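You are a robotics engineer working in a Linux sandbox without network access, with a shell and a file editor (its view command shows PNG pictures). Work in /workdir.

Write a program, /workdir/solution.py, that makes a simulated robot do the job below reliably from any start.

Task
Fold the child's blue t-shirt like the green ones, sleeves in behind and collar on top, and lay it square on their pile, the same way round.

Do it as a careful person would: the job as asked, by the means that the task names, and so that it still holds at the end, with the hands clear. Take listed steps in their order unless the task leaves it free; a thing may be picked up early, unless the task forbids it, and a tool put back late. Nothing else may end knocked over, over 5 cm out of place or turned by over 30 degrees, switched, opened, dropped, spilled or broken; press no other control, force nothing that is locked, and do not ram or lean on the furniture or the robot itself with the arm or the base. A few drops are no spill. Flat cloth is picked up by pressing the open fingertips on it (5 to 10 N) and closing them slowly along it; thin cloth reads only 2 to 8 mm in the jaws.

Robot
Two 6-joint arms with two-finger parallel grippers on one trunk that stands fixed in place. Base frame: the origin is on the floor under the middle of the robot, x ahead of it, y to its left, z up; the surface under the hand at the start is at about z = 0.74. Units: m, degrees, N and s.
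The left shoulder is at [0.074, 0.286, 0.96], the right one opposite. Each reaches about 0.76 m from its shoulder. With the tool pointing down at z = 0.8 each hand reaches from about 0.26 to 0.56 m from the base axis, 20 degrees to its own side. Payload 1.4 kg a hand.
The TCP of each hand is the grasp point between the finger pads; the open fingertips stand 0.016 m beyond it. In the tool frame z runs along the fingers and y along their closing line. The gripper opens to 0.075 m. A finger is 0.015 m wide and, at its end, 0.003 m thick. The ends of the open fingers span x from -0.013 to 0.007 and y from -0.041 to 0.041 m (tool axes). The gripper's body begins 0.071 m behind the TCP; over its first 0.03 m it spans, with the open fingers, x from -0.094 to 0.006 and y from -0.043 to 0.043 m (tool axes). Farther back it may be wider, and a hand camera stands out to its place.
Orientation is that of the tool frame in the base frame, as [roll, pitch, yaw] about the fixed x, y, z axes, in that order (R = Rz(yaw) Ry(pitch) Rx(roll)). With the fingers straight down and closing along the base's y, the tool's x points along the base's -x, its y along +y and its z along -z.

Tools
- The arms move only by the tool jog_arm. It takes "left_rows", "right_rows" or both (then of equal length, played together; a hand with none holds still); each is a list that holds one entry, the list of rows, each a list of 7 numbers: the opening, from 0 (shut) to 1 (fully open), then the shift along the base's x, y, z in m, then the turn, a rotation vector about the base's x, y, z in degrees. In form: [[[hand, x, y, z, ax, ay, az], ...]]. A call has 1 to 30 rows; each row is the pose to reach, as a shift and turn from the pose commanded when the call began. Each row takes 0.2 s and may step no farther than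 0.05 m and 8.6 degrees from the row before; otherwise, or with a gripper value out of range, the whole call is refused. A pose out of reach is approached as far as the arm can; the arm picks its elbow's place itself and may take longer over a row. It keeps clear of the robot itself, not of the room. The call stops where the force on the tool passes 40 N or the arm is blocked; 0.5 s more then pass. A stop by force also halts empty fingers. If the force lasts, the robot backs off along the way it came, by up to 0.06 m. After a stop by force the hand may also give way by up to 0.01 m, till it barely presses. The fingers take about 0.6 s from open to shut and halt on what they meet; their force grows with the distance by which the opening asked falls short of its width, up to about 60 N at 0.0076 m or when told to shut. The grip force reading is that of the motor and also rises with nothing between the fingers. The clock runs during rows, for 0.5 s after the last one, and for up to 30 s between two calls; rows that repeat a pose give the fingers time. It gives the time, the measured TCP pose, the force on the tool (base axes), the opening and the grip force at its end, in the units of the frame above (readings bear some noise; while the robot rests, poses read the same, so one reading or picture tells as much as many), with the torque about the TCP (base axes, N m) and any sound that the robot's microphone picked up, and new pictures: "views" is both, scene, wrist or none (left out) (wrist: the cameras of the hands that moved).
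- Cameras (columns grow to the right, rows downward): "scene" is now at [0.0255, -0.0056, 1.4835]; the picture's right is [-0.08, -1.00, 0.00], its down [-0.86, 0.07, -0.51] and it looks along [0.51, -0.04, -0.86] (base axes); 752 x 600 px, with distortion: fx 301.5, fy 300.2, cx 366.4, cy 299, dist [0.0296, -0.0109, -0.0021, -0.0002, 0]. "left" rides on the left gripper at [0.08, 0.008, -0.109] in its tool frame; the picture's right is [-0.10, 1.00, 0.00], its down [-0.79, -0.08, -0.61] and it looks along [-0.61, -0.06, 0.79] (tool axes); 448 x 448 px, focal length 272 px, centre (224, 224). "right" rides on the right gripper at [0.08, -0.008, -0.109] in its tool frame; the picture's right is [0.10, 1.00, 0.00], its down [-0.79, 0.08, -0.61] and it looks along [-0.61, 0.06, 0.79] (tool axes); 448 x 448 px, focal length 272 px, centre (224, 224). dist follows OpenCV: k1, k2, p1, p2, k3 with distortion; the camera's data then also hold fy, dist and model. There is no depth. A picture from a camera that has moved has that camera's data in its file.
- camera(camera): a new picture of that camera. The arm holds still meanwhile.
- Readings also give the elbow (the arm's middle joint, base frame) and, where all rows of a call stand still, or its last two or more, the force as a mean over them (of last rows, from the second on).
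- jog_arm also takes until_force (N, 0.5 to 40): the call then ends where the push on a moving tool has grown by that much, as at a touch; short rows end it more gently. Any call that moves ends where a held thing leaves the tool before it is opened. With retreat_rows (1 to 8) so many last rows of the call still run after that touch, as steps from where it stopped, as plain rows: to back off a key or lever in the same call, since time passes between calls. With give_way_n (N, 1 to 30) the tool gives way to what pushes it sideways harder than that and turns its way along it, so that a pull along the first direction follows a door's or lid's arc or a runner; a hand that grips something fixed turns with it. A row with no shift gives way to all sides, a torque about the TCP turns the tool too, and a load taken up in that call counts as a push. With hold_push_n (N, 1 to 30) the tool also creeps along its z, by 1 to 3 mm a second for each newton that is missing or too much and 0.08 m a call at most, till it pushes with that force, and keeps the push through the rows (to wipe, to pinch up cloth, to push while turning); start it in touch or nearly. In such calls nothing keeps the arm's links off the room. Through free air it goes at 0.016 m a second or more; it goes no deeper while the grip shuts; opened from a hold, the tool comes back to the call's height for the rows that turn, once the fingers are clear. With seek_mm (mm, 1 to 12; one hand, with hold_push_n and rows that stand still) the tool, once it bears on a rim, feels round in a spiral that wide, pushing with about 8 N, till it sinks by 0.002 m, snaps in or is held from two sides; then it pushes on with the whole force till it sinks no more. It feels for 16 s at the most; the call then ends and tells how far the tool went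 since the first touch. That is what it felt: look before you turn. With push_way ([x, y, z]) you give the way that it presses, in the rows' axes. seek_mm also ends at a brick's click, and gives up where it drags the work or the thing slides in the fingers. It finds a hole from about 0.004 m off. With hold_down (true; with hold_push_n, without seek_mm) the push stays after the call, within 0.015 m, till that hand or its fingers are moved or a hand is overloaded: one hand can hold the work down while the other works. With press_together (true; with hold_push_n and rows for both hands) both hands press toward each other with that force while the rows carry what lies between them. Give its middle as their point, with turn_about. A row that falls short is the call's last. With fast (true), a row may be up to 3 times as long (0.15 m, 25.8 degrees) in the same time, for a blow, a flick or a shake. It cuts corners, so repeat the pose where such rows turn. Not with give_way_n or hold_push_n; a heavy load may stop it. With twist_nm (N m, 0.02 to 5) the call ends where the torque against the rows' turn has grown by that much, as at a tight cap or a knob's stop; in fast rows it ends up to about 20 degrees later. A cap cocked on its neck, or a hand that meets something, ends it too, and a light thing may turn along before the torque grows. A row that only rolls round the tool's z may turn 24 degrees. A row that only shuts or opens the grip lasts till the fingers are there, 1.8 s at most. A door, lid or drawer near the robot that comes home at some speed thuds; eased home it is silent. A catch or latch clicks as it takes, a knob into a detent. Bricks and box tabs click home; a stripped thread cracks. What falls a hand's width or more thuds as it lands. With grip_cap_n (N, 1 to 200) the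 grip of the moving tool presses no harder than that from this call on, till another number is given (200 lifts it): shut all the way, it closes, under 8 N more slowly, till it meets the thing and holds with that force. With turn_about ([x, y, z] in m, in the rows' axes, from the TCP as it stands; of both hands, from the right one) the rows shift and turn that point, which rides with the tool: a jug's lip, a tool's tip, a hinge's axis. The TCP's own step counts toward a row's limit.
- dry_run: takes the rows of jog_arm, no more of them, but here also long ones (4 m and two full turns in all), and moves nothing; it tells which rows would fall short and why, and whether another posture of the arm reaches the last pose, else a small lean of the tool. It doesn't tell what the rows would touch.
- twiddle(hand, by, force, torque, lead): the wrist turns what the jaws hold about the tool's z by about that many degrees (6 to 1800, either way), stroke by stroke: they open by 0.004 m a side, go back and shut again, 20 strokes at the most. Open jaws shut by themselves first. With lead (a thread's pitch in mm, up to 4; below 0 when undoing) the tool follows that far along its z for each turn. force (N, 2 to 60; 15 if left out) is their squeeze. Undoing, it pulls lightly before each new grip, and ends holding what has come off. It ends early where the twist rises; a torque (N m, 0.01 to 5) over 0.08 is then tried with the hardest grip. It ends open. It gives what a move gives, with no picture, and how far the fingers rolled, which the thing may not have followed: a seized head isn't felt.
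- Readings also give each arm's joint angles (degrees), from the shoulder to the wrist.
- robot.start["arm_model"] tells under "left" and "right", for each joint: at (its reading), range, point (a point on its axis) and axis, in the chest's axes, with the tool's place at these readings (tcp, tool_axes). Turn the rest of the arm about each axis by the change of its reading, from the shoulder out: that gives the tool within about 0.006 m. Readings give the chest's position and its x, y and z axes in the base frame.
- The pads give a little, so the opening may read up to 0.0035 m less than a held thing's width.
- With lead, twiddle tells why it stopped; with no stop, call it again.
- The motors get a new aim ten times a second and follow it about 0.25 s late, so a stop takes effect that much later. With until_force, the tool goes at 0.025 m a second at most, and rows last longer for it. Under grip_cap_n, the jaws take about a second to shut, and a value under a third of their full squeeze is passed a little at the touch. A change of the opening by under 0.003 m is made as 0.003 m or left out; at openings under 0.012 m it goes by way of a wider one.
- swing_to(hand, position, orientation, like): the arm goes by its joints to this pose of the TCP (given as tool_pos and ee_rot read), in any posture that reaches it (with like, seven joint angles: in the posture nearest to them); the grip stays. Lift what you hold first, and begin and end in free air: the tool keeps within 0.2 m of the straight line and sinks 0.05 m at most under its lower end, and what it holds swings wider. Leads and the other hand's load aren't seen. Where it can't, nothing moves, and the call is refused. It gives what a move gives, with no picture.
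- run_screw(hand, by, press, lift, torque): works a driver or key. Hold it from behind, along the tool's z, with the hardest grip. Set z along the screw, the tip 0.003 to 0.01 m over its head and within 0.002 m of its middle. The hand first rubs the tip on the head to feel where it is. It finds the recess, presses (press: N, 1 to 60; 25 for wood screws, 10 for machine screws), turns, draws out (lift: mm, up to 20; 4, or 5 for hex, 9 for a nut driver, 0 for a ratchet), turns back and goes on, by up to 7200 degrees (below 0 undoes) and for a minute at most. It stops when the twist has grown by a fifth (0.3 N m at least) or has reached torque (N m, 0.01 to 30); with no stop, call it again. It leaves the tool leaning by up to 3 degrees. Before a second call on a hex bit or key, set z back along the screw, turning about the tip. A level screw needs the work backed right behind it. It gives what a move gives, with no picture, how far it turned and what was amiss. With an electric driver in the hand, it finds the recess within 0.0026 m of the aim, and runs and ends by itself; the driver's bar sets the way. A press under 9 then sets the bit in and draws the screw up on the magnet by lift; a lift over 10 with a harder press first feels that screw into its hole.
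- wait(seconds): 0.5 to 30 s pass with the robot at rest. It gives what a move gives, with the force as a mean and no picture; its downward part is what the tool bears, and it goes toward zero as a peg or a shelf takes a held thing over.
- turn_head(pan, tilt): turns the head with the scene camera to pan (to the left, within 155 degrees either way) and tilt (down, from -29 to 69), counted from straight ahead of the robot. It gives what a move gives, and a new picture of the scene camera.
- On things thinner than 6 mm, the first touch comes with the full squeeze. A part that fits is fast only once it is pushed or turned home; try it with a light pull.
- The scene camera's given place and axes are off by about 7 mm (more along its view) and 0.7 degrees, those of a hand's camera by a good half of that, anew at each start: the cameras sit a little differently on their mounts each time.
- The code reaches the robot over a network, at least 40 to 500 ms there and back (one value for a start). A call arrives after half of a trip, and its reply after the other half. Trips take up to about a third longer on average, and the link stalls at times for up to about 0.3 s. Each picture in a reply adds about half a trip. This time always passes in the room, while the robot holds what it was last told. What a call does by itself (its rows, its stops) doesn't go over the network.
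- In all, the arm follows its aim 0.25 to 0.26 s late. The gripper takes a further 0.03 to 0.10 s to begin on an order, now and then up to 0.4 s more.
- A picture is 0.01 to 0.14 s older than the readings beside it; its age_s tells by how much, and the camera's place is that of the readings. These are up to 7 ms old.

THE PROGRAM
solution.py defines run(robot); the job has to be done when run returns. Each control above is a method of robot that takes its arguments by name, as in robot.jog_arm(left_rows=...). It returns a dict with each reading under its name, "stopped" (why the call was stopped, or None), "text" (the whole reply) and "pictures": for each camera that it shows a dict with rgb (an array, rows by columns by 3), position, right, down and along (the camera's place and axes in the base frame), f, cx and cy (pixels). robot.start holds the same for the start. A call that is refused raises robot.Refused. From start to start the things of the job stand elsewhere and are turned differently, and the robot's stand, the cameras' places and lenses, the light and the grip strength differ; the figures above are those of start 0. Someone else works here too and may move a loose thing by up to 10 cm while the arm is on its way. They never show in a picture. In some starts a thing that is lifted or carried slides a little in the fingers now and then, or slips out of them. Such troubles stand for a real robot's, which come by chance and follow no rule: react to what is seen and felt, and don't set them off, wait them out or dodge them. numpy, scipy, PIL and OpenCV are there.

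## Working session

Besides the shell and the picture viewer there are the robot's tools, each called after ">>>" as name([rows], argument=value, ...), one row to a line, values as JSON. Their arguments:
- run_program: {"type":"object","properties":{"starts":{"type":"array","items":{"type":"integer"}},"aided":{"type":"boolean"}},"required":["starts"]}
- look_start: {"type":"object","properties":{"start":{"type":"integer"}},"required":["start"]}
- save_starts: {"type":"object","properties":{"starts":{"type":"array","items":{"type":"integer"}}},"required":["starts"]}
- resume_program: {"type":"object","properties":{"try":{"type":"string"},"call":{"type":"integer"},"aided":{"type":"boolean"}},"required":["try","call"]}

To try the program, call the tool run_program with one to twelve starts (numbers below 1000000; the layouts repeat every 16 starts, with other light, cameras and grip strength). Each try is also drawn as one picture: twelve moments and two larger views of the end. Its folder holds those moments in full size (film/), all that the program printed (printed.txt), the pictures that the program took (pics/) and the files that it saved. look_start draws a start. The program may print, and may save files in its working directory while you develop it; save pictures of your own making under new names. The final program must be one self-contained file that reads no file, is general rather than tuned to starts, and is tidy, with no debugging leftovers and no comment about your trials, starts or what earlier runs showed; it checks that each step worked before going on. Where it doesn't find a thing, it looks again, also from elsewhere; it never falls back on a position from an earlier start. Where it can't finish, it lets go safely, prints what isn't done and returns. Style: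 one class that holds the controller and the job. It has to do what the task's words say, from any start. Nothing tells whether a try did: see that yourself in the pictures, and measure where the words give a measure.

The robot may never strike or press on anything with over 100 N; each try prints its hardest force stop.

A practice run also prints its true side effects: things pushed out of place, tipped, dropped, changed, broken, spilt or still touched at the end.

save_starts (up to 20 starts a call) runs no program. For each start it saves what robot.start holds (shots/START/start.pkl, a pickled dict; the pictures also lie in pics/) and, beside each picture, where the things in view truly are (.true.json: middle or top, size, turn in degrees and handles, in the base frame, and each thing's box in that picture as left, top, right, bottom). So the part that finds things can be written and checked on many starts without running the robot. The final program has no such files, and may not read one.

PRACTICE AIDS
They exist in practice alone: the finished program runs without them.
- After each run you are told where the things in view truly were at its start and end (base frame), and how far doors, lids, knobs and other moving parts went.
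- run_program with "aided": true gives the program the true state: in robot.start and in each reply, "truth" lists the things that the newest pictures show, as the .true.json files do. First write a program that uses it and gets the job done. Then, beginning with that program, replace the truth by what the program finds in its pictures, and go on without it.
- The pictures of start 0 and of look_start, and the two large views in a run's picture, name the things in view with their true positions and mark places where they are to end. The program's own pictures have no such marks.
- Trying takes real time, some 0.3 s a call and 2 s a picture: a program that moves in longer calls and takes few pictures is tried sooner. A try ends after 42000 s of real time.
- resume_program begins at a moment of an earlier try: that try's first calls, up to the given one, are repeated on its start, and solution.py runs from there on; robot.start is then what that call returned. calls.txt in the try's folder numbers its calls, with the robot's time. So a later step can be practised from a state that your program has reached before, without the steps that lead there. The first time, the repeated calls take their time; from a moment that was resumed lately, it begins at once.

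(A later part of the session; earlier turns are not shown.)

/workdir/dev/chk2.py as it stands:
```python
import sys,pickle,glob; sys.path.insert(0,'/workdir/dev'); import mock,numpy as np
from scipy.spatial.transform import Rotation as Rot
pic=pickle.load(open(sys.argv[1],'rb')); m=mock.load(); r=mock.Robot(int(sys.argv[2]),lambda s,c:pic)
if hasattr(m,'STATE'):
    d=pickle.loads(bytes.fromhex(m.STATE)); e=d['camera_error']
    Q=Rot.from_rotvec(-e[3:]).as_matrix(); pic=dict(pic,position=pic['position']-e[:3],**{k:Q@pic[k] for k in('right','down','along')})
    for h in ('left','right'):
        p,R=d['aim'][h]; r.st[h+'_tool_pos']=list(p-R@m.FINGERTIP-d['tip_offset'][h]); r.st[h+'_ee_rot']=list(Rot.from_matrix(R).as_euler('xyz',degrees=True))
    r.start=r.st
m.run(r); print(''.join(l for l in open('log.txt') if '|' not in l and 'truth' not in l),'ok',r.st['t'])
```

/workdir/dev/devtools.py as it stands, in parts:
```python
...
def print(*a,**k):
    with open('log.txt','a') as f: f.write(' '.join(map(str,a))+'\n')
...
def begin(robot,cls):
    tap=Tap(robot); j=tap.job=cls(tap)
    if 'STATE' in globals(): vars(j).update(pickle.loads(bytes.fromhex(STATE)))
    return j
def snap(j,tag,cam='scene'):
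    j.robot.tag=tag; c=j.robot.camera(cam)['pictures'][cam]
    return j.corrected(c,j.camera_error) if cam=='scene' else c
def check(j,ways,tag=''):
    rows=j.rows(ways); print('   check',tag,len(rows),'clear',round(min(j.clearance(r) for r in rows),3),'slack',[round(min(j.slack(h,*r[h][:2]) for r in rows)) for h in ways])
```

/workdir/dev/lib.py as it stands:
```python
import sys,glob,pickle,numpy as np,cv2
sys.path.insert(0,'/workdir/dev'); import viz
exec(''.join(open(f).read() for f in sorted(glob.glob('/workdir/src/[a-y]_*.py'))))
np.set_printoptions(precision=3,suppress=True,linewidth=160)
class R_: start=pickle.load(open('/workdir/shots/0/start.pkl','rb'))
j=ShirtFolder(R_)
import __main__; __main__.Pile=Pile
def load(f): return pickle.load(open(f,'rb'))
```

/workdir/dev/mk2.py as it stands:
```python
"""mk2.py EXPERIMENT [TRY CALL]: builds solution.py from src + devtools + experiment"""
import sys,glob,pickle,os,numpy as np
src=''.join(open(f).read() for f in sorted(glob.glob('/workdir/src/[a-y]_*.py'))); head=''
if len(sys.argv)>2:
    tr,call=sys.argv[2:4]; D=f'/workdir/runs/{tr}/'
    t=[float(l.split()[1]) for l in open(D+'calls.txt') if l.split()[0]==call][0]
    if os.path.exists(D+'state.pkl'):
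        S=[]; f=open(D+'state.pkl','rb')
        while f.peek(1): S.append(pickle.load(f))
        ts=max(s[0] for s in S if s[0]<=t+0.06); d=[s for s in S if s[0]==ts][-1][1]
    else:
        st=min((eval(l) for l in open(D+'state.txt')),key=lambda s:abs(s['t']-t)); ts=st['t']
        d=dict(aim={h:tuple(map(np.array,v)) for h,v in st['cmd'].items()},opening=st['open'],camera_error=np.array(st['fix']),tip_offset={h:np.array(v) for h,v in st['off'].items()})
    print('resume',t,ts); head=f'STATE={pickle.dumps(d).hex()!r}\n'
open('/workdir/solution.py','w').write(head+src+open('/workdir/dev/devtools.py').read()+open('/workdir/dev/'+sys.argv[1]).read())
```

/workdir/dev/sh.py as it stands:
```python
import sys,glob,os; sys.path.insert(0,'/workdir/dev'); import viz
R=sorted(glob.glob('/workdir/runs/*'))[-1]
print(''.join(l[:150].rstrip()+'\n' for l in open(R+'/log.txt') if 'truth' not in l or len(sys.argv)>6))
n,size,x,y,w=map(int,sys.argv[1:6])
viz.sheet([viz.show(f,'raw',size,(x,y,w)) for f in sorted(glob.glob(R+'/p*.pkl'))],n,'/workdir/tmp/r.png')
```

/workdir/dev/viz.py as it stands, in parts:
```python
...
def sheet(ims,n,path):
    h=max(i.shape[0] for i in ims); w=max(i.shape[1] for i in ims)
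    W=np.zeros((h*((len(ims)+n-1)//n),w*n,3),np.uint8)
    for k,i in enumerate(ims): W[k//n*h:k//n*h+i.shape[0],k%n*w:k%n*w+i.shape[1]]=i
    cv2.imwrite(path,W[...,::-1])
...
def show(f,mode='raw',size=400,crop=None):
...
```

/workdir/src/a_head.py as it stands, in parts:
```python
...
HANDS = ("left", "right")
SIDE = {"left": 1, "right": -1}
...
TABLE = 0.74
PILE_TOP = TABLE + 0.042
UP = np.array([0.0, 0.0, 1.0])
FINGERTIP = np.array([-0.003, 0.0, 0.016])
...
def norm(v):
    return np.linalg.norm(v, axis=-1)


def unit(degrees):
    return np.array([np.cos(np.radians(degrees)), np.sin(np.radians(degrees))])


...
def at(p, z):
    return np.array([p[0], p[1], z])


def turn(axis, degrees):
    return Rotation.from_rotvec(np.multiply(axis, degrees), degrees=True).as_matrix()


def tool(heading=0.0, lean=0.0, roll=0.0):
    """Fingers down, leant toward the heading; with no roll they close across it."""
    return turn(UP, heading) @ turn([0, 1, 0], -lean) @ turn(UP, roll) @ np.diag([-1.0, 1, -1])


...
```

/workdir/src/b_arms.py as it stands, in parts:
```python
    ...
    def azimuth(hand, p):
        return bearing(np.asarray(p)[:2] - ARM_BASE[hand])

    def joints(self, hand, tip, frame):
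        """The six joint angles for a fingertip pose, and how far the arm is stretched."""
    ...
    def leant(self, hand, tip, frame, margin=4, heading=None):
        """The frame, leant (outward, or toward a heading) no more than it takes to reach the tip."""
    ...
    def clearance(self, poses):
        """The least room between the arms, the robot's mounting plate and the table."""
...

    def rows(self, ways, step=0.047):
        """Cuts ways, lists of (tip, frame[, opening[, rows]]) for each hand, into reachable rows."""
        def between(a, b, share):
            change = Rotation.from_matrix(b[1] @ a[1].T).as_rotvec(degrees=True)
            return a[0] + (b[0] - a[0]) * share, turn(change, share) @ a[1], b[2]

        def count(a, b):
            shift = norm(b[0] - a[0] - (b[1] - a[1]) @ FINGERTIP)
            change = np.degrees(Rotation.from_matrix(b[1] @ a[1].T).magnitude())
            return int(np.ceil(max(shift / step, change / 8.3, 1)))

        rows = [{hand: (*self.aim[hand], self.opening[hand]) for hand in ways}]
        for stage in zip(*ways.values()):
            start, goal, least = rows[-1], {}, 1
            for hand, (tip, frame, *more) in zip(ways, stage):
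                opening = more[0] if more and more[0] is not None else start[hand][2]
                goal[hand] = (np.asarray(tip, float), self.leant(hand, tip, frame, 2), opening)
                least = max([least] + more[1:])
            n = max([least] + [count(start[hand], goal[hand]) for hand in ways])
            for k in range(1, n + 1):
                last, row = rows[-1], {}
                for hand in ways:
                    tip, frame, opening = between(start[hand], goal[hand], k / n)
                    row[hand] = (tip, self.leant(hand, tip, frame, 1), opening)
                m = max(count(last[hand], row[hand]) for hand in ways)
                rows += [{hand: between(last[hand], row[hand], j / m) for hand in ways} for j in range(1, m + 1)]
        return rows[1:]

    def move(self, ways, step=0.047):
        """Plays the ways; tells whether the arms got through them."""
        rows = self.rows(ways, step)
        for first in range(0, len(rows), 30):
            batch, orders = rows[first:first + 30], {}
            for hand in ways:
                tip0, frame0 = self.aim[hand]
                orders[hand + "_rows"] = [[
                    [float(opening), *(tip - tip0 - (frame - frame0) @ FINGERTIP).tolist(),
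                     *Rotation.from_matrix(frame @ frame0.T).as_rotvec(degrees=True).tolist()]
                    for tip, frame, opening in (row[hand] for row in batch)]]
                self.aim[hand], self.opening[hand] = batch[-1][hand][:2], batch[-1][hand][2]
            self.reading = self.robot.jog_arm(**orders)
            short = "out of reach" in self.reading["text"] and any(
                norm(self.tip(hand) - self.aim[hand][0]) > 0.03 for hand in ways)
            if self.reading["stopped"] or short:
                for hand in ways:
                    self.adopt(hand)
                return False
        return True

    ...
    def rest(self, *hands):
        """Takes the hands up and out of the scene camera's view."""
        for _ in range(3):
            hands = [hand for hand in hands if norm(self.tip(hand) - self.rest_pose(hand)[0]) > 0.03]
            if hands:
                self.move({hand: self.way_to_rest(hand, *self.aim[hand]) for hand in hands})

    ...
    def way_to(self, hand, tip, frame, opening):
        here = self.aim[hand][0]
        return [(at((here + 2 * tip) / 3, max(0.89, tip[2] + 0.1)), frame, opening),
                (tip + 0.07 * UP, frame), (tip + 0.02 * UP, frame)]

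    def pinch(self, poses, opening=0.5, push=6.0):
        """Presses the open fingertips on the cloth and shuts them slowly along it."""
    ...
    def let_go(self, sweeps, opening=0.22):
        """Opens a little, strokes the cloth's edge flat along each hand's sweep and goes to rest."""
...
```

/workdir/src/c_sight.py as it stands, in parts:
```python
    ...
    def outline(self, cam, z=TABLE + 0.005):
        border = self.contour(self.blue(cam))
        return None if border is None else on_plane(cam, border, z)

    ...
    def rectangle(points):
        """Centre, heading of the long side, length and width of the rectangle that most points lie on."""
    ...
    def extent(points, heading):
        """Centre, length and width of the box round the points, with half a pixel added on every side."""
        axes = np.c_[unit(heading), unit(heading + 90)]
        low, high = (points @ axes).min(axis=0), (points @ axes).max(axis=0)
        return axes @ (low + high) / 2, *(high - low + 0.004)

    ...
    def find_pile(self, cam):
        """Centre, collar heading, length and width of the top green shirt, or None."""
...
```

View /workdir/tmp/r.png

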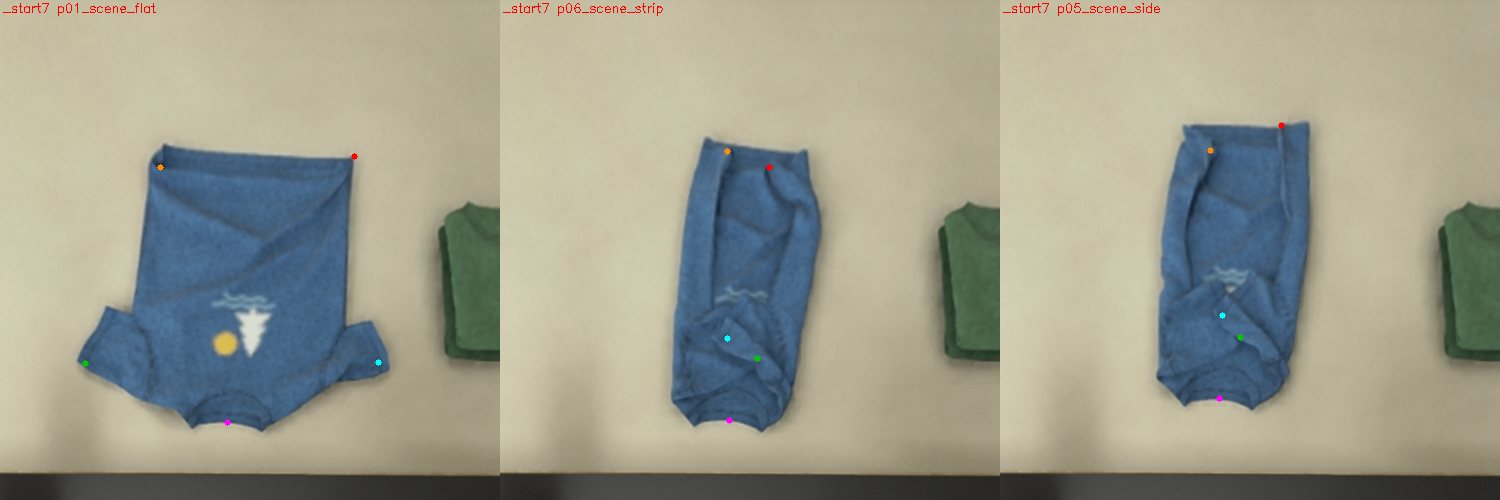

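```bash
cd /workdir && cat > dev/g0.py <<'E'
def arc(p,q,top,z0,z1,n):
    for k in range(1,n+1):
        a=np.pi*k/n; f=(1-np.cos(a))/2; yield f,at(p+(q-p)*f,z0+(z1-z0)*f+top*np.sin(a))
E
cat dev/g0.py > dev/g1.py; cat >> dev/g1.py <<'E'
def run(robot):
    j=begin(robot,ShirtFolder)
    cam=snap(j,'strip'); O=j.outline(cam,0.748); m,hd,L,w=j.rectangle(O); V=unit(hd); U=unit(hd+90); n=m+V*((O-m)@V).min(); print(n,hd,L,w)
    P={}
    for h in HANDS:
        sd=SIDE[h]; c=O[np.argmax(O@(-0.45*V+U*sd))]; t=at(c-U*sd*0.010+V*0.006,TABLE); P[h]=(t,j.leant(h,t,tool(hd-125*sd,25),4,hd-125*sd)); print(h,c,t,j.joints(h,*P[h])[0],(t[:2]-n)@V)
    print('clear',j.clearance(P))
    if not j.pinch(P,0.55,4): print('NO GRIP')
    for h in HANDS: snap(j,'pinched',h)
    gap=abs((P['left'][0]-P['right'][0])[:2]@U)+0.004; ways={}
    for h in HANDS:
        sd=SIDE[h]; p=P[h][0][:2]; W=lambda v,z:at(n+V*v+U*sd*gap/2,TABLE+z)
        pts=[(W(0.03,0.04),110),(W(0.03,0.10),95),(W(0.10,0.16),90),(W(0.2,0.17),90),(W(0.30,0.12),85),(W(0.365,0.06),80),(W(0.38,0.035),80)]
        ways[h]=[(t,j.leant(h,t,tool(hd-a*sd,28))) for t,a in pts]
    check(j,ways)
    j.move({h:ways[h][:4] for h in HANDS},0.04); snap(j,'mid')
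    j.move({h:ways[h][4:] for h in HANDS},0.035)
    for h in HANDS: snap(j,'down',h)
    j.let_go({h:V*0.02+U*SIDE[h]*0.015 for h in HANDS},0.3)
    snap(j,'packet'); print(j.robot.blue)
E
python3 dev/mk2.py g1.py 022_start7 76 && cd tmp && rm -f log.txt && PYTHONPATH=/workdir python3 ../dev/chk2.py /workdir/runs/022_start7/p05_scene_side.pkl 7
```

```text
resume 176.4 176.2Traceback (most recent call last):
  File "/workdir/tmp/../dev/chk2.py", line 1, in <module>
    import sys,pickle,glob; sys.path.insert(0,'/workdir/dev'); import mock,numpy as np
                                                               ^^^^^^^^^^^^^^^^^^^^^^^
  File "/workdir/dev/mock.py", line 4, in <module>
    sys.path.insert(0,'/workdir/dev'); import base
                                       ^^^^^^^^^^^
  File "/workdir/dev/base.py", line 2, in <module>
    import numpy as np, cv2
ModuleNotFoundError: No module named 'cv2'
```

```bash
cd /workdir && cat dev/mock.py; cd tmp && rm -f log.txt && python3 ../dev/chk2.py /workdir/runs/022_start7/p05_scene_side.pkl 7
```

```text
"""Kinematic stand-in for the robot: checks rows and reach, replays saved pictures."""
import sys,os,pickle,glob,importlib.util,numpy as np
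from scipy.spatial.transform import Rotation as Rot
sys.path.insert(0,'/workdir/dev'); import base
class Robot:
    class Refused(Exception): pass
    def __init__(s,start,pics):
        s.start=pickle.load(open(f'/workdir/shots/{start}/start.pkl','rb')); s.st=dict(s.start); s.pics=pics; s.k=0; s.calls=0
    def jog_arm(s,fast=False,**kw):
        s.st=dict(s.st,text='t: 0',stopped=None); s.calls+=1
        assert len({len(kw[k][0]) for k in kw if k.endswith('rows') and k!='retreat_rows'})==1
        for h in('left','right'):
            if h+'_rows' not in kw: continue
            rows=np.array(kw[h+'_rows'][0]); assert 1<=len(rows)<=30 and np.isfinite(rows).all(); m=3 if fast else 1
            p=np.array(s.st[h+'_tool_pos']); R=Rot.from_euler('xyz',s.st[h+'_ee_rot'],degrees=True); q=np.zeros(7); worst=(9,)
            for r in rows:
                assert 0<=r[0]<=1 and np.linalg.norm(r[1:4]-q[1:4])<=0.05*m and (Rot.from_rotvec(r[4:],degrees=True)*Rot.from_rotvec(q[4:],degrees=True).inv()).magnitude()<=np.radians(8.6*m),r
                q=r; RR=(Rot.from_rotvec(r[4:],degrees=True)*R); t=p+r[1:4]+RR.as_matrix()@base.TIP
                worst=min(worst,(base.slack(h,t,RR.as_matrix()),tuple(t.round(3).tolist()),tuple(base.joints(h,t,RR.as_matrix())[0].round().tolist())))
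            if worst[0]<-1: print('call',s.calls,h,'OUT OF REACH',worst)
            s.st[h+'_tool_pos']=list(p+q[1:4]); s.st[h+'_ee_rot']=list(RR.as_euler('xyz',degrees=True)); s.st[h+'_gripper_width']=max(q[0]*0.075,0.004)
        s.st['t']+=0.2*len(rows)+0.7
        return s.st
    def turn_head(s,**k): return dict(s.st,**s.camera('scene'))
    def wait(s,seconds): return s.st
    def camera(s,camera):
        c=s.pics(s,camera)
        return {'stopped':None,'text':'t: 0','truth':c.get('truth',[]),'pictures':{camera:c}}
def load():
    os.makedirs('/workdir/tmp/mock',exist_ok=True); os.chdir('/workdir/tmp/mock')
    for f in glob.glob('*'): os.remove(f)
    sp=importlib.util.spec_from_file_location('sol','/workdir/solution.py'); m=importlib.util.module_from_spec(sp); sp.loader.exec_module(m); return m
call 1 left OUT OF REACH (np.float64(-39.57071828713586), (0.25, 0.404, 0.929), (8.0, -30.0, 139.0, 65.0, 30.0, -158.0))
call 1 right OUT OF REACH (np.float64(-14.792260494952274), (0.252, -0.352, 0.929), (-39.0, -102.0, 172.0, 56.0, 17.0, 133.0))
call 2 left OUT OF REACH (np.float64(-61.95584137966796), (0.251, 0.4, 0.928), (-12.0, -53.0, 162.0, 50.0, 49.0, -180.0))
call 2 right OUT OF REACH (np.float64(-60.25206665417946), (0.267, -0.291, 0.914), (-9.0, -62.0, 160.0, 51.0, 13.0, -178.0))
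call 3 left OUT OF REACH (np.float64(-34.39360307134697), (0.277, 0.325, 0.902), (-0.0, -105.0, 179.0, 50.0, 2.0, 152.0))
call 3 right OUT OF REACH (np.float64(-41.2099125405893), (0.27, -0.279, 0.911), (2.0, 47.0, 82.0, 122.0, 8.0, -159.0))
[0.289 0.066] -3.9009497602702368 0.4033827408329137 0.2011705059980837
left [0.33  0.161] [0.336 0.151 0.74 ] [-21.452  32.812 118.483  36.665 -23.777 109.127] 0.04102464391818375
right [ 0.327 -0.025] [ 0.333 -0.015  0.74 ] [ 40.432  40.178 104.555  30.942  24.647 -79.722] 0.05013157937767339
clear 0.03515611051691338
   check  15 clear 0.049 slack [4, 4]
{'name': 'blue t-shirt', 'centre': [0.494, 0.05, 0.748], 'corners': [[0.714, -0.065, 0.754], [0.716, 0.122, 0.742], [0.319, 0.156, 0.764], [0.317, -0.024, 0.753]], 'top_z': 0.771, 'own_corners': [[0.712, -0.022, 0.753], [0.675, 0.085, 0.751], [0.394, 0.04, 0.747], [0.428, 0.067, 0.754]], 'lies_open': 0.58, 'neck': [0.303, 0.071, 0.742]}
 ok 35.2
```

```bash
cd /workdir && python3 - <<'E'
p='src/b_arms.py'; s=open(p).read()
a=s.index('    def rows(self'); b=s.index('    def move(self')
new='''    def between(self, hand, a, b, share):
        """A pose on the way from a to b; big turns go round the way that the wrist can."""
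        change = Rotation.from_matrix(b[1] @ a[1].T).as_rotvec(degrees=True)
        if norm(change) > 90:
            ends = [self.joints(hand, *pose[:2])[0][5] for pose in (a, b)]
            middle = self.joints(hand, (a[0] + b[0]) / 2, turn(change, 0.5) @ a[1])[0][5]
            if abs(middle - np.mean(ends)) > 100:
                change *= 1 - 360 / norm(change)
        return a[0] + (b[0] - a[0]) * share, turn(change, share) @ a[1], b[2]

    def rows(self, ways, step=0.047):
        """Cuts ways, lists of (tip, frame[, opening[, rows]]) for each hand, into reachable rows."""
        def count(a, b):
            shift = norm(b[0] - a[0] - (b[1] - a[1]) @ FINGERTIP)
            change = np.degrees(Rotation.from_matrix(b[1] @ a[1].T).magnitude())
            return int(np.ceil(max(shift / step, change / 8.3, 1)))

        rows = [{hand: (*self.aim[hand], self.opening[hand]) for hand in ways}]
        for stage in zip(*ways.values()):
            start, goal, least = rows[-1], {}, 1
            for hand, (tip, frame, *more) in zip(ways, stage):
                opening = more[0] if more and more[0] is not None else start[hand][2]
                goal[hand] = (np.asarray(tip, float), self.leant(hand, tip, frame, 2), opening)
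                least = max([least] + more[1:])
            n = max([least] + [count(start[hand], goal[hand]) for hand in ways])
            for k in range(1, n + 1):
                last, row = rows[-1], {}
                for hand in ways:
                    tip, frame, opening = self.between(hand, start[hand], goal[hand], k / n)
                    row[hand] = (tip, self.leant(hand, tip, frame, 1), opening)
                m = max(count(last[hand], row[hand]) for hand in ways)
                rows += [{hand: self.between(hand, last[hand], row[hand], j / m) for hand in ways}
                         for j in range(1, m + 1)]
        return rows[1:]

'''
s=s[:a]+new+s[b:]
s=s.replace('''        here = self.aim[hand][0]
        return [(at((here + 2 * tip) / 3, max(0.89, tip[2] + 0.1)), frame, opening),
                (tip + 0.07 * UP, frame), (tip + 0.02 * UP, frame)]
''','''        near, turned, _ = self.between(hand, (*self.aim[hand], opening), (tip, frame, opening), 0.8)
        return [(at(near, max(0.89, tip[2] + 0.1)), turned, opening), (tip + 0.07 * UP, frame), (tip + 0.02 * UP, frame)]
''')
open(p,'w').write(s)
E
python3 dev/mk2.py g1.py 022_start7 76 && python3 dev/chk2.py /workdir/runs/022_start7/p05_scene_side.pkl 7
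```

```text
resume 176.4 176.2
[0.289 0.066] -3.9009497602702368 0.4033827408329137 0.2011705059980837
left [0.33  0.161] [0.336 0.151 0.74 ] [-21.452  32.812 118.483  36.665 -23.777 109.127] 0.04102464391818375
right [ 0.327 -0.025] [ 0.333 -0.015  0.74 ] [ 40.432  40.178 104.555  30.942  24.647 -79.722] 0.05013157937767339
clear 0.03515611051691338
   check  15 clear 0.049 slack [4, 4]
{'name': 'blue t-shirt', 'centre': [0.494, 0.05, 0.748], 'corners': [[0.714, -0.065, 0.754], [0.716, 0.122, 0.742], [0.319, 0.156, 0.764], [0.317, -0.024, 0.753]], 'top_z': 0.771, 'own_corners': [[0.712, -0.022, 0.753], [0.675, 0.085, 0.751], [0.394, 0.04, 0.747], [0.428, 0.067, 0.754]], 'lies_open': 0.58, 'neck': [0.303, 0.071, 0.742]}
 ok 19.5
```

>>> resume_program(try="022_start7", call=76, aided=true)

```text
start 7: the program ran to its end; ended at 199 s after 12 calls; force stops 0; side effects: none; picture: runs/030_start7/film.png
truly, at the start (base frame, m): blue t-shirt middle [0.445, -0.035, 0.766], its own corners (two of the hem, then the upper outer ends) [[0.462, -0.044, 0.741], [0.435, 0.018, 0.741], [0.417, 0.056, 0.745], [0.503, -0.116, 0.741]], the middle of its top edge [0.458, 0.079, 0.741], 24% lying open; folded green t-shirt middle [0.48, -0.357, 0.771], turned -86.0 degrees; folded green t-shirt middle [0.481, -0.352, 0.75], turned -89.0 degrees
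truly, at the end (base frame, m): blue t-shirt middle [0.592, 0.036, 0.755], its own corners (two of the hem, then the upper outer ends) [[0.659, -0.045, 0.744], [0.637, 0.068, 0.749], [0.632, 0.075, 0.758], [0.593, -0.035, 0.753]], the middle of its top edge [0.7, 0.035, 0.742], 31% lying open; folded green t-shirt middle [0.48, -0.357, 0.771], turned -86.0 degrees; folded green t-shirt middle [0.481, -0.352, 0.75], turned -89.0 degrees
```

```bash
cd /workdir; python3 dev/sh.py 4 440 210 90 300 1
```

```text
   pic1 truth [[0.712, -0.022, 0.753], [0.675, 0.085, 0.751], [0.394, 0.04, 0.747], [0.428, 0.067, 0.754], [0.303, 0.071, 0.742]] 0.58 0.771
[0.289 0.066] -3.9877886259079105 0.4033495841405638 0.2014055218578843
left [0.33  0.161] [0.336 0.151 0.74 ] [-21.461  32.825 118.461  36.708 -23.766 109.211] 0.04095789042561054
right [ 0.327 -0.025] [ 0.333 -0.015  0.74 ] [ 40.429  40.161 104.59   30.886  24.64  -79.63 ] 0.050365109357736124
clear 0.035157027217223094
pinch<run t=182.8 w=7 |l [0.34  0.152 0.761] e[4 1 1] F[1 0 2] w41.4 |r [ 0.334 -0.019  0.759] e[ 1 -4 -1] F[0 0 1] w41.0
pinch<run t=185.7 w=39 |l [0.343 0.149 0.746] e[15 -6  7] F[2 0 4] w2.7 |r [ 0.341 -0.012  0.746] e[15 11 10] F[2 1 5] w2.7
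   pic2 truth [[0.707, -0.024, 0.753], [0.672, 0.085, 0.753], [0.385, 0.047, 0.747], [0.416, 0.067, 0.755], [0.298, 0.072, 0.742]] 0.58 0.77
   pic3 truth [[0.707, -0.024, 0.753], [0.672, 0.085, 0.753], [0.385, 0.047, 0.747], [0.416, 0.067, 0.755], [0.298, 0.072, 0.742]] 0.58 0.77
   check  15 clear 0.049 slack [4, 5]
run<<module> t=189.1 w=77 |l [0.495 0.139 0.911] e[1 3 1] F[-2 -1 -1] w2.7 |r [ 0.481 -0.033  0.909] e[-1 -1 -1] F[-8 -4 -2] w2.7
   pic4 truth [[0.651, -0.034, 0.753], [0.619, 0.076, 0.752], [0.548, 0.103, 0.837], [0.541, -0.015, 0.816], [0.451, 0.055, 0.882]] 0.33 0.93
run<<module> t=191.7 w=108 |l [0.676 0.127 0.778] e[2 3 3] F[-14   1   2] w2.7 |r [ 0.656 -0.045  0.769] e[-6  1 -6] F[-12  -4   2] w2.7
   pic5 truth [[0.66, -0.045, 0.745], [0.637, 0.068, 0.749], [0.633, 0.076, 0.757], [0.594, -0.035, 0.753], [0.628, 0.044, 0.773]] 0.28 0.803
   pic6 truth [[0.66, -0.045, 0.745], [0.637, 0.068, 0.749], [0.633, 0.075, 0.757], [0.594, -0.035, 0.753], [0.628, 0.044, 0.773]] 0.28 0.803
let_go<run t=198.2 w=147 |l [0.205 0.551 0.983] e[5 1 3] F[0 1 1] w22.4 |r [ 0.196 -0.55   0.977] e[-4  0 -3] F[-2  4 -3] w22.4
   pic7 truth [[0.659, -0.045, 0.744], [0.637, 0.068, 0.749], [0.632, 0.075, 0.758], [0.593, -0.035, 0.753], [0.7, 0.035, 0.742]] 0.31 0.784
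{'name': 'blue t-shirt', 'centre': [0.592, 0.036, 0.755], 'corners': [[0.657, -0.087, 0.752], [0.708, 0.122, 0.756], [0.517, 0.161, 0.756], [0.487, -0
```

View /workdir/tmp/r.png

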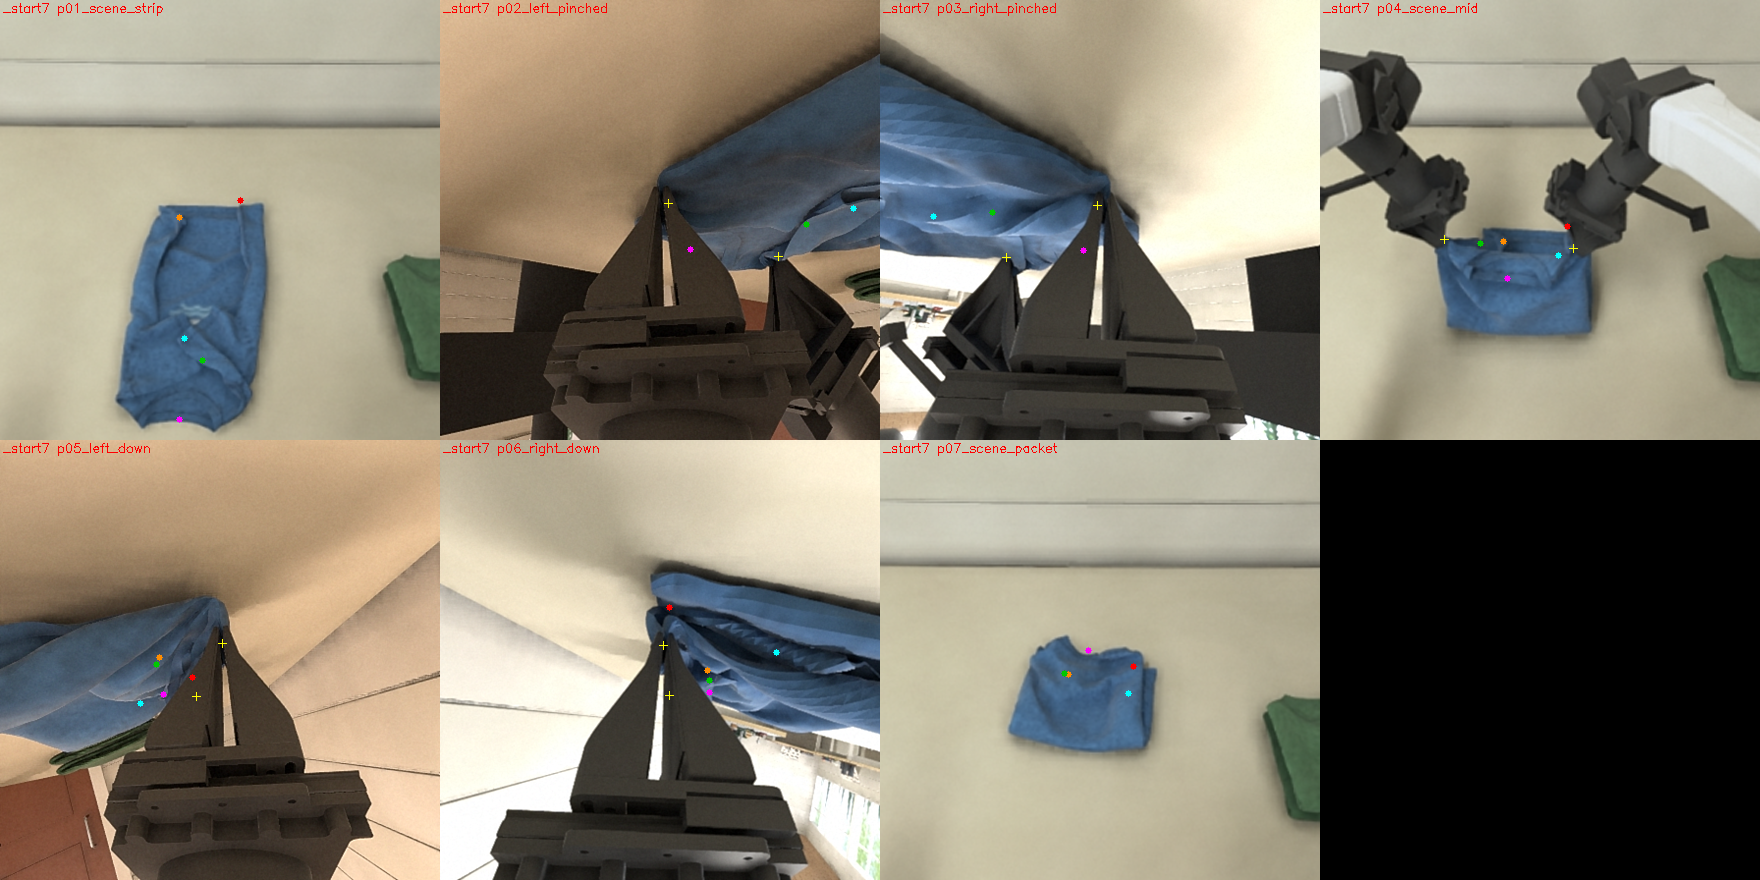

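```bash
cd /workdir && tail -3 runs/030_start7/calls.txt; tail -1 runs/030_start7/log.txt; python3 - <<'E'
exec(open('dev/lib.py').read())
for s in range(16):
    import json
    t=json.load(open(glob.glob(f'shots/{s}/pics/*scene*.true.json')[0])); t=t['things'] if isinstance(t,dict) else t
    print(s,[(x['name'][:12],x['centre'],x.get('turn',x.get('yaw'))) for x in t if 'green' in x['name']][:1])
print(t)
cam=load('runs/030_start7/p07_scene_packet.pkl'); O=j.outline(cam,0.752); print(j.rectangle(O)); print(j.extent(O,-9))
viz.sheet([viz.show('runs/030_start7/p07_scene_packet.pkl','top',900,(-0.5,0.25))],1,'tmp/r.png')
E
```

```text
86 192.1 s camera
87 198.2 s jog_arm
88 198.4 s camera
{'name': 'blue t-shirt', 'centre': [0.592, 0.036, 0.755], 'corners': [[0.657, -0.087, 0.752], [0.708, 0.122, 0.756], [0.517, 0.161, 0.756], [0.487, -0.057, 0.764]], 'top_z': 0.784, 'own_corners': [[0.659, -0.045, 0.744], [0.637, 0.068, 0.749], [0.632, 0.075, 0.758], [0.593, -0.035, 0.753]], 'lies_open': 0.31, 'neck': [0.7, 0.035, 0.742]}
0 [('folded green', [0.497, -0.509, 0.771], -76.0)]
1 [('folded green', [0.137, -0.625, 0.771], -134.0)]
2 [('folded green', [0.497, -0.482, 0.771], -81.0)]
3 [('folded green', [0.537, -0.32, 0.771], -96.0)]
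4 [('folded green', [0.49, -0.297, 0.771], -93.0)]
5 []
6 [('folded green', [0.505, -0.413, 0.771], -108.0)]
7 [('folded green', [0.48, -0.357, 0.771], -86.0)]
8 [('folded green', [0.503, -0.494, 0.771], -92.0)]
9 [('folded green', [0.462, -0.37, 0.771], -86.0)]
10 [('folded green', [0.451, -0.463, 0.771], -85.0)]
11 [('folded green', [0.421, -0.469, 0.771], -88.0)]
12 [('folded green', [0.536, -0.441, 0.771], -117.0)]
13 [('folded green', [0.538, -0.224, 0.771], -66.0)]
14 [('folded green', [0.424, -0.464, 0.771], -77.0)]
15 [('folded green', [0.498, -0.471, 0.771], -72.0)]
[{'name': 'blue t-shirt', 'centre': [0.456, -0.132, 0.766], 'corners': [[0.378, -0.196, 0.771], [0.534, -0.243, 0.747], [0.512, -0.032, 0.748], [0.354, -0.074, 0.745]], 'top_z': 0.813, 'own_corners': [[0.472, -0.143, 0.741], [0.45, -0.079, 0.741], [0.437, -0.039, 0.745], [0.505, -0.218, 0.741]], 'lies_open': 0.24, 'neck': [0.48, -0.02, 0.741], 'box': [314, 315, 384, 391]}, {'name': 'folded green t-shirt', 'centre': [0.498, -0.471, 0.771], 'size': [0.189, 0.229, 0.021], 'yaw': -72.0, 'tilt': 0, 'foot_top_z': [0.761, 0.782], 'box': [408, 278, 494, 338]}, {'name': 'folded green t-shirt', 'centre': [0.496, -0.465, 0.75], 'size': [0.189, 0.229, 0.021], 'yaw': -74.0, 'tilt': 0, 'foot_top_z': [0.738, 0.762], 'box': [407, 300, 492, 345]}]
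(array([0.592, 0.037]), np.float64(80.18503936055987), np.float64(0.21883156296185272), np.float64(0.21012540228271892))
(array([0.597, 0.036]), np.float64(0.23490785595715097), np.float64(0.23013916558575795))
```

View /workdir/tmp/r.png

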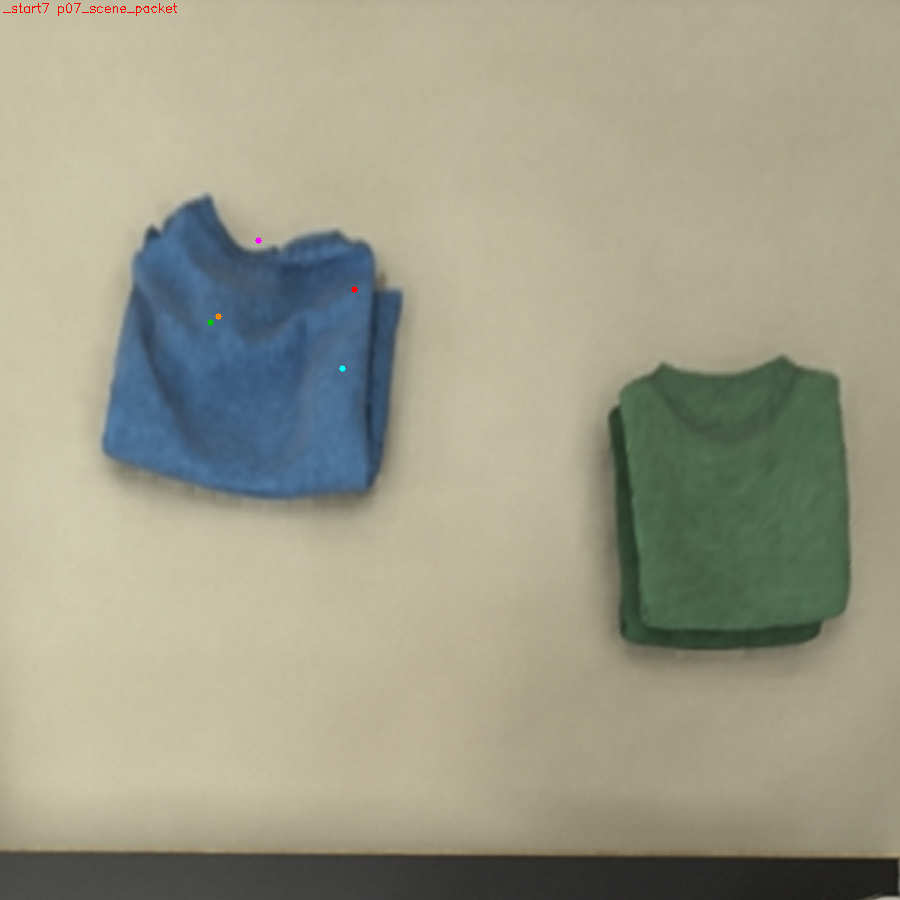

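```bash
cd /workdir && cat >> dev/g0.py <<'E'
def slide_pile(j,h,pl,goals,depth=0.012):
    """press on top, go through goals [(centre,heading)]"""
    own=j.azimuth(h,pl.centre); off=np.mean([j.azimuth(h,c)-a for c,a in [(pl.centre,pl.heading)]+goals])
    pose=lambda c,a,z:(at(c,z),j.leant(h,at(c,z),tool(a+off),4,a+off))
    t,R=pose(pl.centre,pl.heading,PILE_TOP)
    j.move({h:j.way_to(h,t,R,1.0)+[(t+UP*0.003,R),(t-UP*depth,R,None,2)]})
    j.move({h:[pose(c,a,PILE_TOP-depth) for c,a in goals]},0.02)
    j.rest(h)
def slide_on(j,cam,pl,hd):
    a=pl.heading; A=unit(a); c=pl.centre+A*0.008
    O=j.outline(cam,0.755); V=unit(hd); U=unit(hd+90); P={}
    for h in HANDS:
        sd=SIDE[h]; k=O[np.argmax(O@(-V+U*sd))]; t=at(k-U*sd*0.018+V*0.008,TABLE)
        P[h]=(t,j.leant(h,t,tool(hd-90*sd,28),4,hd-90*sd))
    print('clear',j.clearance(P))
    if not j.pinch(P,0.7,4): print('NO GRIP')
    gap=norm(P['left'][0]-P['right'][0])+0.002; m=(P['left'][0]+P['right'][0])[:2]/2
    def way(pts): return {h:[(t,j.leant(h,t,tool(b-90*SIDE[h],28))) for p,z,b in pts for t in [at(p+unit(b+90)*SIDE[h]*gap/2,z)]] for h in HANDS}
    near=c-A*0.1145; T=PILE_TOP
    w=way([(m,0.77,hd),(m-V*0.015,0.82,hd),(near+A*0.15,T+0.07,a)]); check(j,w); j.move(w,0.03); snap(j,'mid')
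    w=way([(near+A*0.07,T+0.06,a),(near+A*0.015,T+0.035,a),(near+A*0.012,T+0.012,a)]); check(j,w); j.move(w,0.025)
    for h in HANDS: snap(j,'down',h)
    j.let_go({h:U*SIDE[h]*0.02-A*0.005 for h in HANDS},0.45)
E
cat dev/g0.py > dev/g2.py; cat >> dev/g2.py <<'E'
def run(robot):
    j=begin(robot,ShirtFolder)
    cam=snap(j,'packet'); pl=j.find_pile(cam); pl=pl._replace(centre=pl.centre+unit(pl.heading)*0.008); O=j.outline(cam,0.752); hd=-9; m,l,w=j.extent(O,hd); V=unit(hd); print(pl)
    goal=m-V*(l/2+0.1145+0.03); print(goal)
    slide_pile(j,'right',pl,[(np.array([goal[0]-0.01,-0.25]),hd),(goal,hd)])
    cam=snap(j,'pushed'); p2=j.find_pile(cam); print(p2)
    if norm(p2.centre-goal)>0.05: return
    slide_on(j,cam,p2,hd)
    snap(j,'laid'); print(j.robot.blue)
E
python3 dev/mk2.py g2.py 030_start7 88 && python3 dev/chk2.py /workdir/runs/030_start7/p07_scene_packet.pkl 7
```

```text
resume 198.4 198.2
Pile(centre=array([ 0.477, -0.347]), heading=np.float64(3.514292788895446), length=np.float64(0.21948928216128832), width=np.float64(0.1883000903176884))
[0.339 0.077]
Pile(centre=array([ 0.469, -0.348]), heading=np.float64(3.514292788895446), length=np.float64(0.21948928216128832), width=np.float64(0.1883000903176884))
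 ok 14.100000000000001
```

>>> resume_program(try="030_start7", call=88, aided=true)

```text
start 7: the program ran to its end; ended at 236 s after 17 calls; force stops 0; side effects: guest pile was pushed out of place; picture: runs/031_start7/film.png
truly, at the start (base frame, m): blue t-shirt middle [0.445, -0.035, 0.766], its own corners (two of the hem, then the upper outer ends) [[0.462, -0.044, 0.741], [0.435, 0.018, 0.741], [0.417, 0.056, 0.745], [0.503, -0.116, 0.741]], the middle of its top edge [0.458, 0.079, 0.741], 24% lying open; folded green t-shirt middle [0.48, -0.357, 0.771], turned -86.0 degrees; folded green t-shirt middle [0.481, -0.352, 0.75], turned -89.0 degrees
truly, at the end (base frame, m): blue t-shirt middle [0.316, 0.054, 0.793], its own corners (two of the hem, then the upper outer ends) [[0.388, -0.033, 0.789], [0.363, 0.088, 0.791], [0.354, 0.098, 0.8], [0.319, -0.023, 0.794]], the middle of its top edge [0.428, 0.055, 0.783], 33% lying open
```

```bash
cd /workdir; python3 dev/sh.py 4 440 230 110 320 1
```

```text
   pic1 truth [[0.659, -0.045, 0.744], [0.637, 0.068, 0.749], [0.632, 0.075, 0.758], [0.593, -0.035, 0.753], [0.7, 0.035, 0.742]] 0.31 0.784
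Pile(centre=array([ 0.477, -0.347]), heading=np.float64(3.487808789198695), length=np.float64(0.2195449773927839), width=np.float64(0.1882539158081596
[0.339 0.077]
slide_pile<run t=203.0 w=5 |r [ 0.48  -0.352  0.779] e[ 3 -5  9] F[-5  2  5] w74.9
slide_pile<run t=208.9 w=17 |r [0.339 0.064 0.778] e[  0 -13   8] F[-4 -7  5] w74.9
rest<slide_pile t=213.0 w=21 |r [ 0.197 -0.556  0.975] e[-3 -6 -5] F[-1  4 -2] w74.9
   pic2 truth [[0.659, -0.045, 0.744], [0.637, 0.068, 0.749], [0.632, 0.075, 0.758], [0.593, -0.035, 0.753], [0.7, 0.035, 0.742]] 0.31 0.784
Pile(centre=array([0.337, 0.057]), heading=np.float64(-4.903965494782028), length=np.float64(0.22352406441051675), width=np.float64(0.1818192930974511
clear 0.049703794360784204
pinch<slide_on t=218.4 w=30 |l [0.524 0.142 0.764] e[4 3 4] F[-7  1  2] w52.4 |r [ 0.497 -0.041  0.761] e[ 1 -6  1] F[4 1 1] w52.8
pinch<slide_on t=221.3 w=66 |l [0.526 0.14  0.748] e[18 -3 14] F[ 0 -1  3] w8.0 |r [ 0.505 -0.034  0.747] e[19  7 14] F[1 0 2] w6.8
   check  6 clear 0.059 slack [24, 36]
slide_on<run t=223.8 w=101 |l [0.392 0.143 0.851] e[ 5  1 -1] F[6 0 0] w7.2 |r [ 0.374 -0.037  0.845] e[ 1 -2 -7] F[ 7  3 -1] w6.8
   pic3 truth [[0.489, -0.035, 0.744], [0.475, 0.08, 0.77], [0.477, 0.088, 0.784], [0.439, -0.032, 0.79], [0.534, 0.049, 0.742]] 0.26 0.874
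   check  5 clear 0.026 slack [22, 34]
slide_on<run t=226.5 w=136 |l [0.255 0.155 0.796] e[5 1 2] F[-1  2  3] w7.2 |r [ 0.236 -0.025  0.794] e[ 1 -2  0] F[-2 -2  1] w6.8
   pic4 truth [[0.388, -0.033, 0.791], [0.362, 0.088, 0.791], [0.354, 0.098, 0.8], [0.318, -0.024, 0.793], [0.427, 0.055, 0.783]] 0.31 0.82
   pic5 truth [[0.388, -0.033, 0.791], [0.362, 0.088, 0.791], [0.354, 0.098, 0.8], [0.318, -0.024, 0.793], [0.427, 0.055, 0.783]] 0.31 0.82
let_go<slide_on t=230.4 w=170 |l [0.236 0.296 0.903] e[  36 -254  -77] F[ 0 -1 -1] w34.2 |r [ 0.219 -0.176  0.895] e[ 19 374 -85] F[2 0 1] w33.8
     > right hand out of reach, approached as far as the arm can: row 12 (row 12: the arm would meet the robot's body; short by 0.03 m and 8.0 degrees
rest<let_go t=231.5 w=171 |l [0.234 0.314 0.919] e[  34 -236  -61] F[-1 -2 -3] w34.2 |r [ 0.218 -0.184  0.905] e[ 18 366 -75] F[ 1  1 -1] w33.8
     > right hand out of reach, approached as far as the arm can: row 2 (row 2: the arm would meet the robot's body; short by 0.018 m and 5.0 degrees)
rest<let_go t=232.6 w=172 |l [0.232 0.33  0.934] e[  32 -220  -46] F[ 0 -3 -3] w34.2 |r [ 0.218 -0.202  0.918] e[ 18 348 -62] F[ 2  2 -1] w33.8
     > right hand out of reach, approached as far as the arm can: row 2 (row 2: the arm would meet the robot's body; short by 0.01 m and 3.0 degrees)
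rest<let_go t=236.1 w=175 |l [0.201 0.55  0.981] e[1 0 1] F[-2 -6 -3] w34.2 |r [ 0.199 -0.549  0.982] e[-1  1  2] F[-1  6 -4] w33.8
   pic6 truth [[0.388, -0.033, 0.789], [0.363, 0.088, 0.791], [0.354, 0.098, 0.8], [0.319, -0.023, 0.794], [0.428, 0.055, 0.783]] 0.33 0.822
{'name': 'blue t-shirt', 'centre': [0.316, 0.054, 0.793], 'corners': [[0.391, -0.067, 0.771], [0.43, 0.152, 0.787], [0.237, 0.174, 0.794], [0.214, -0.
```

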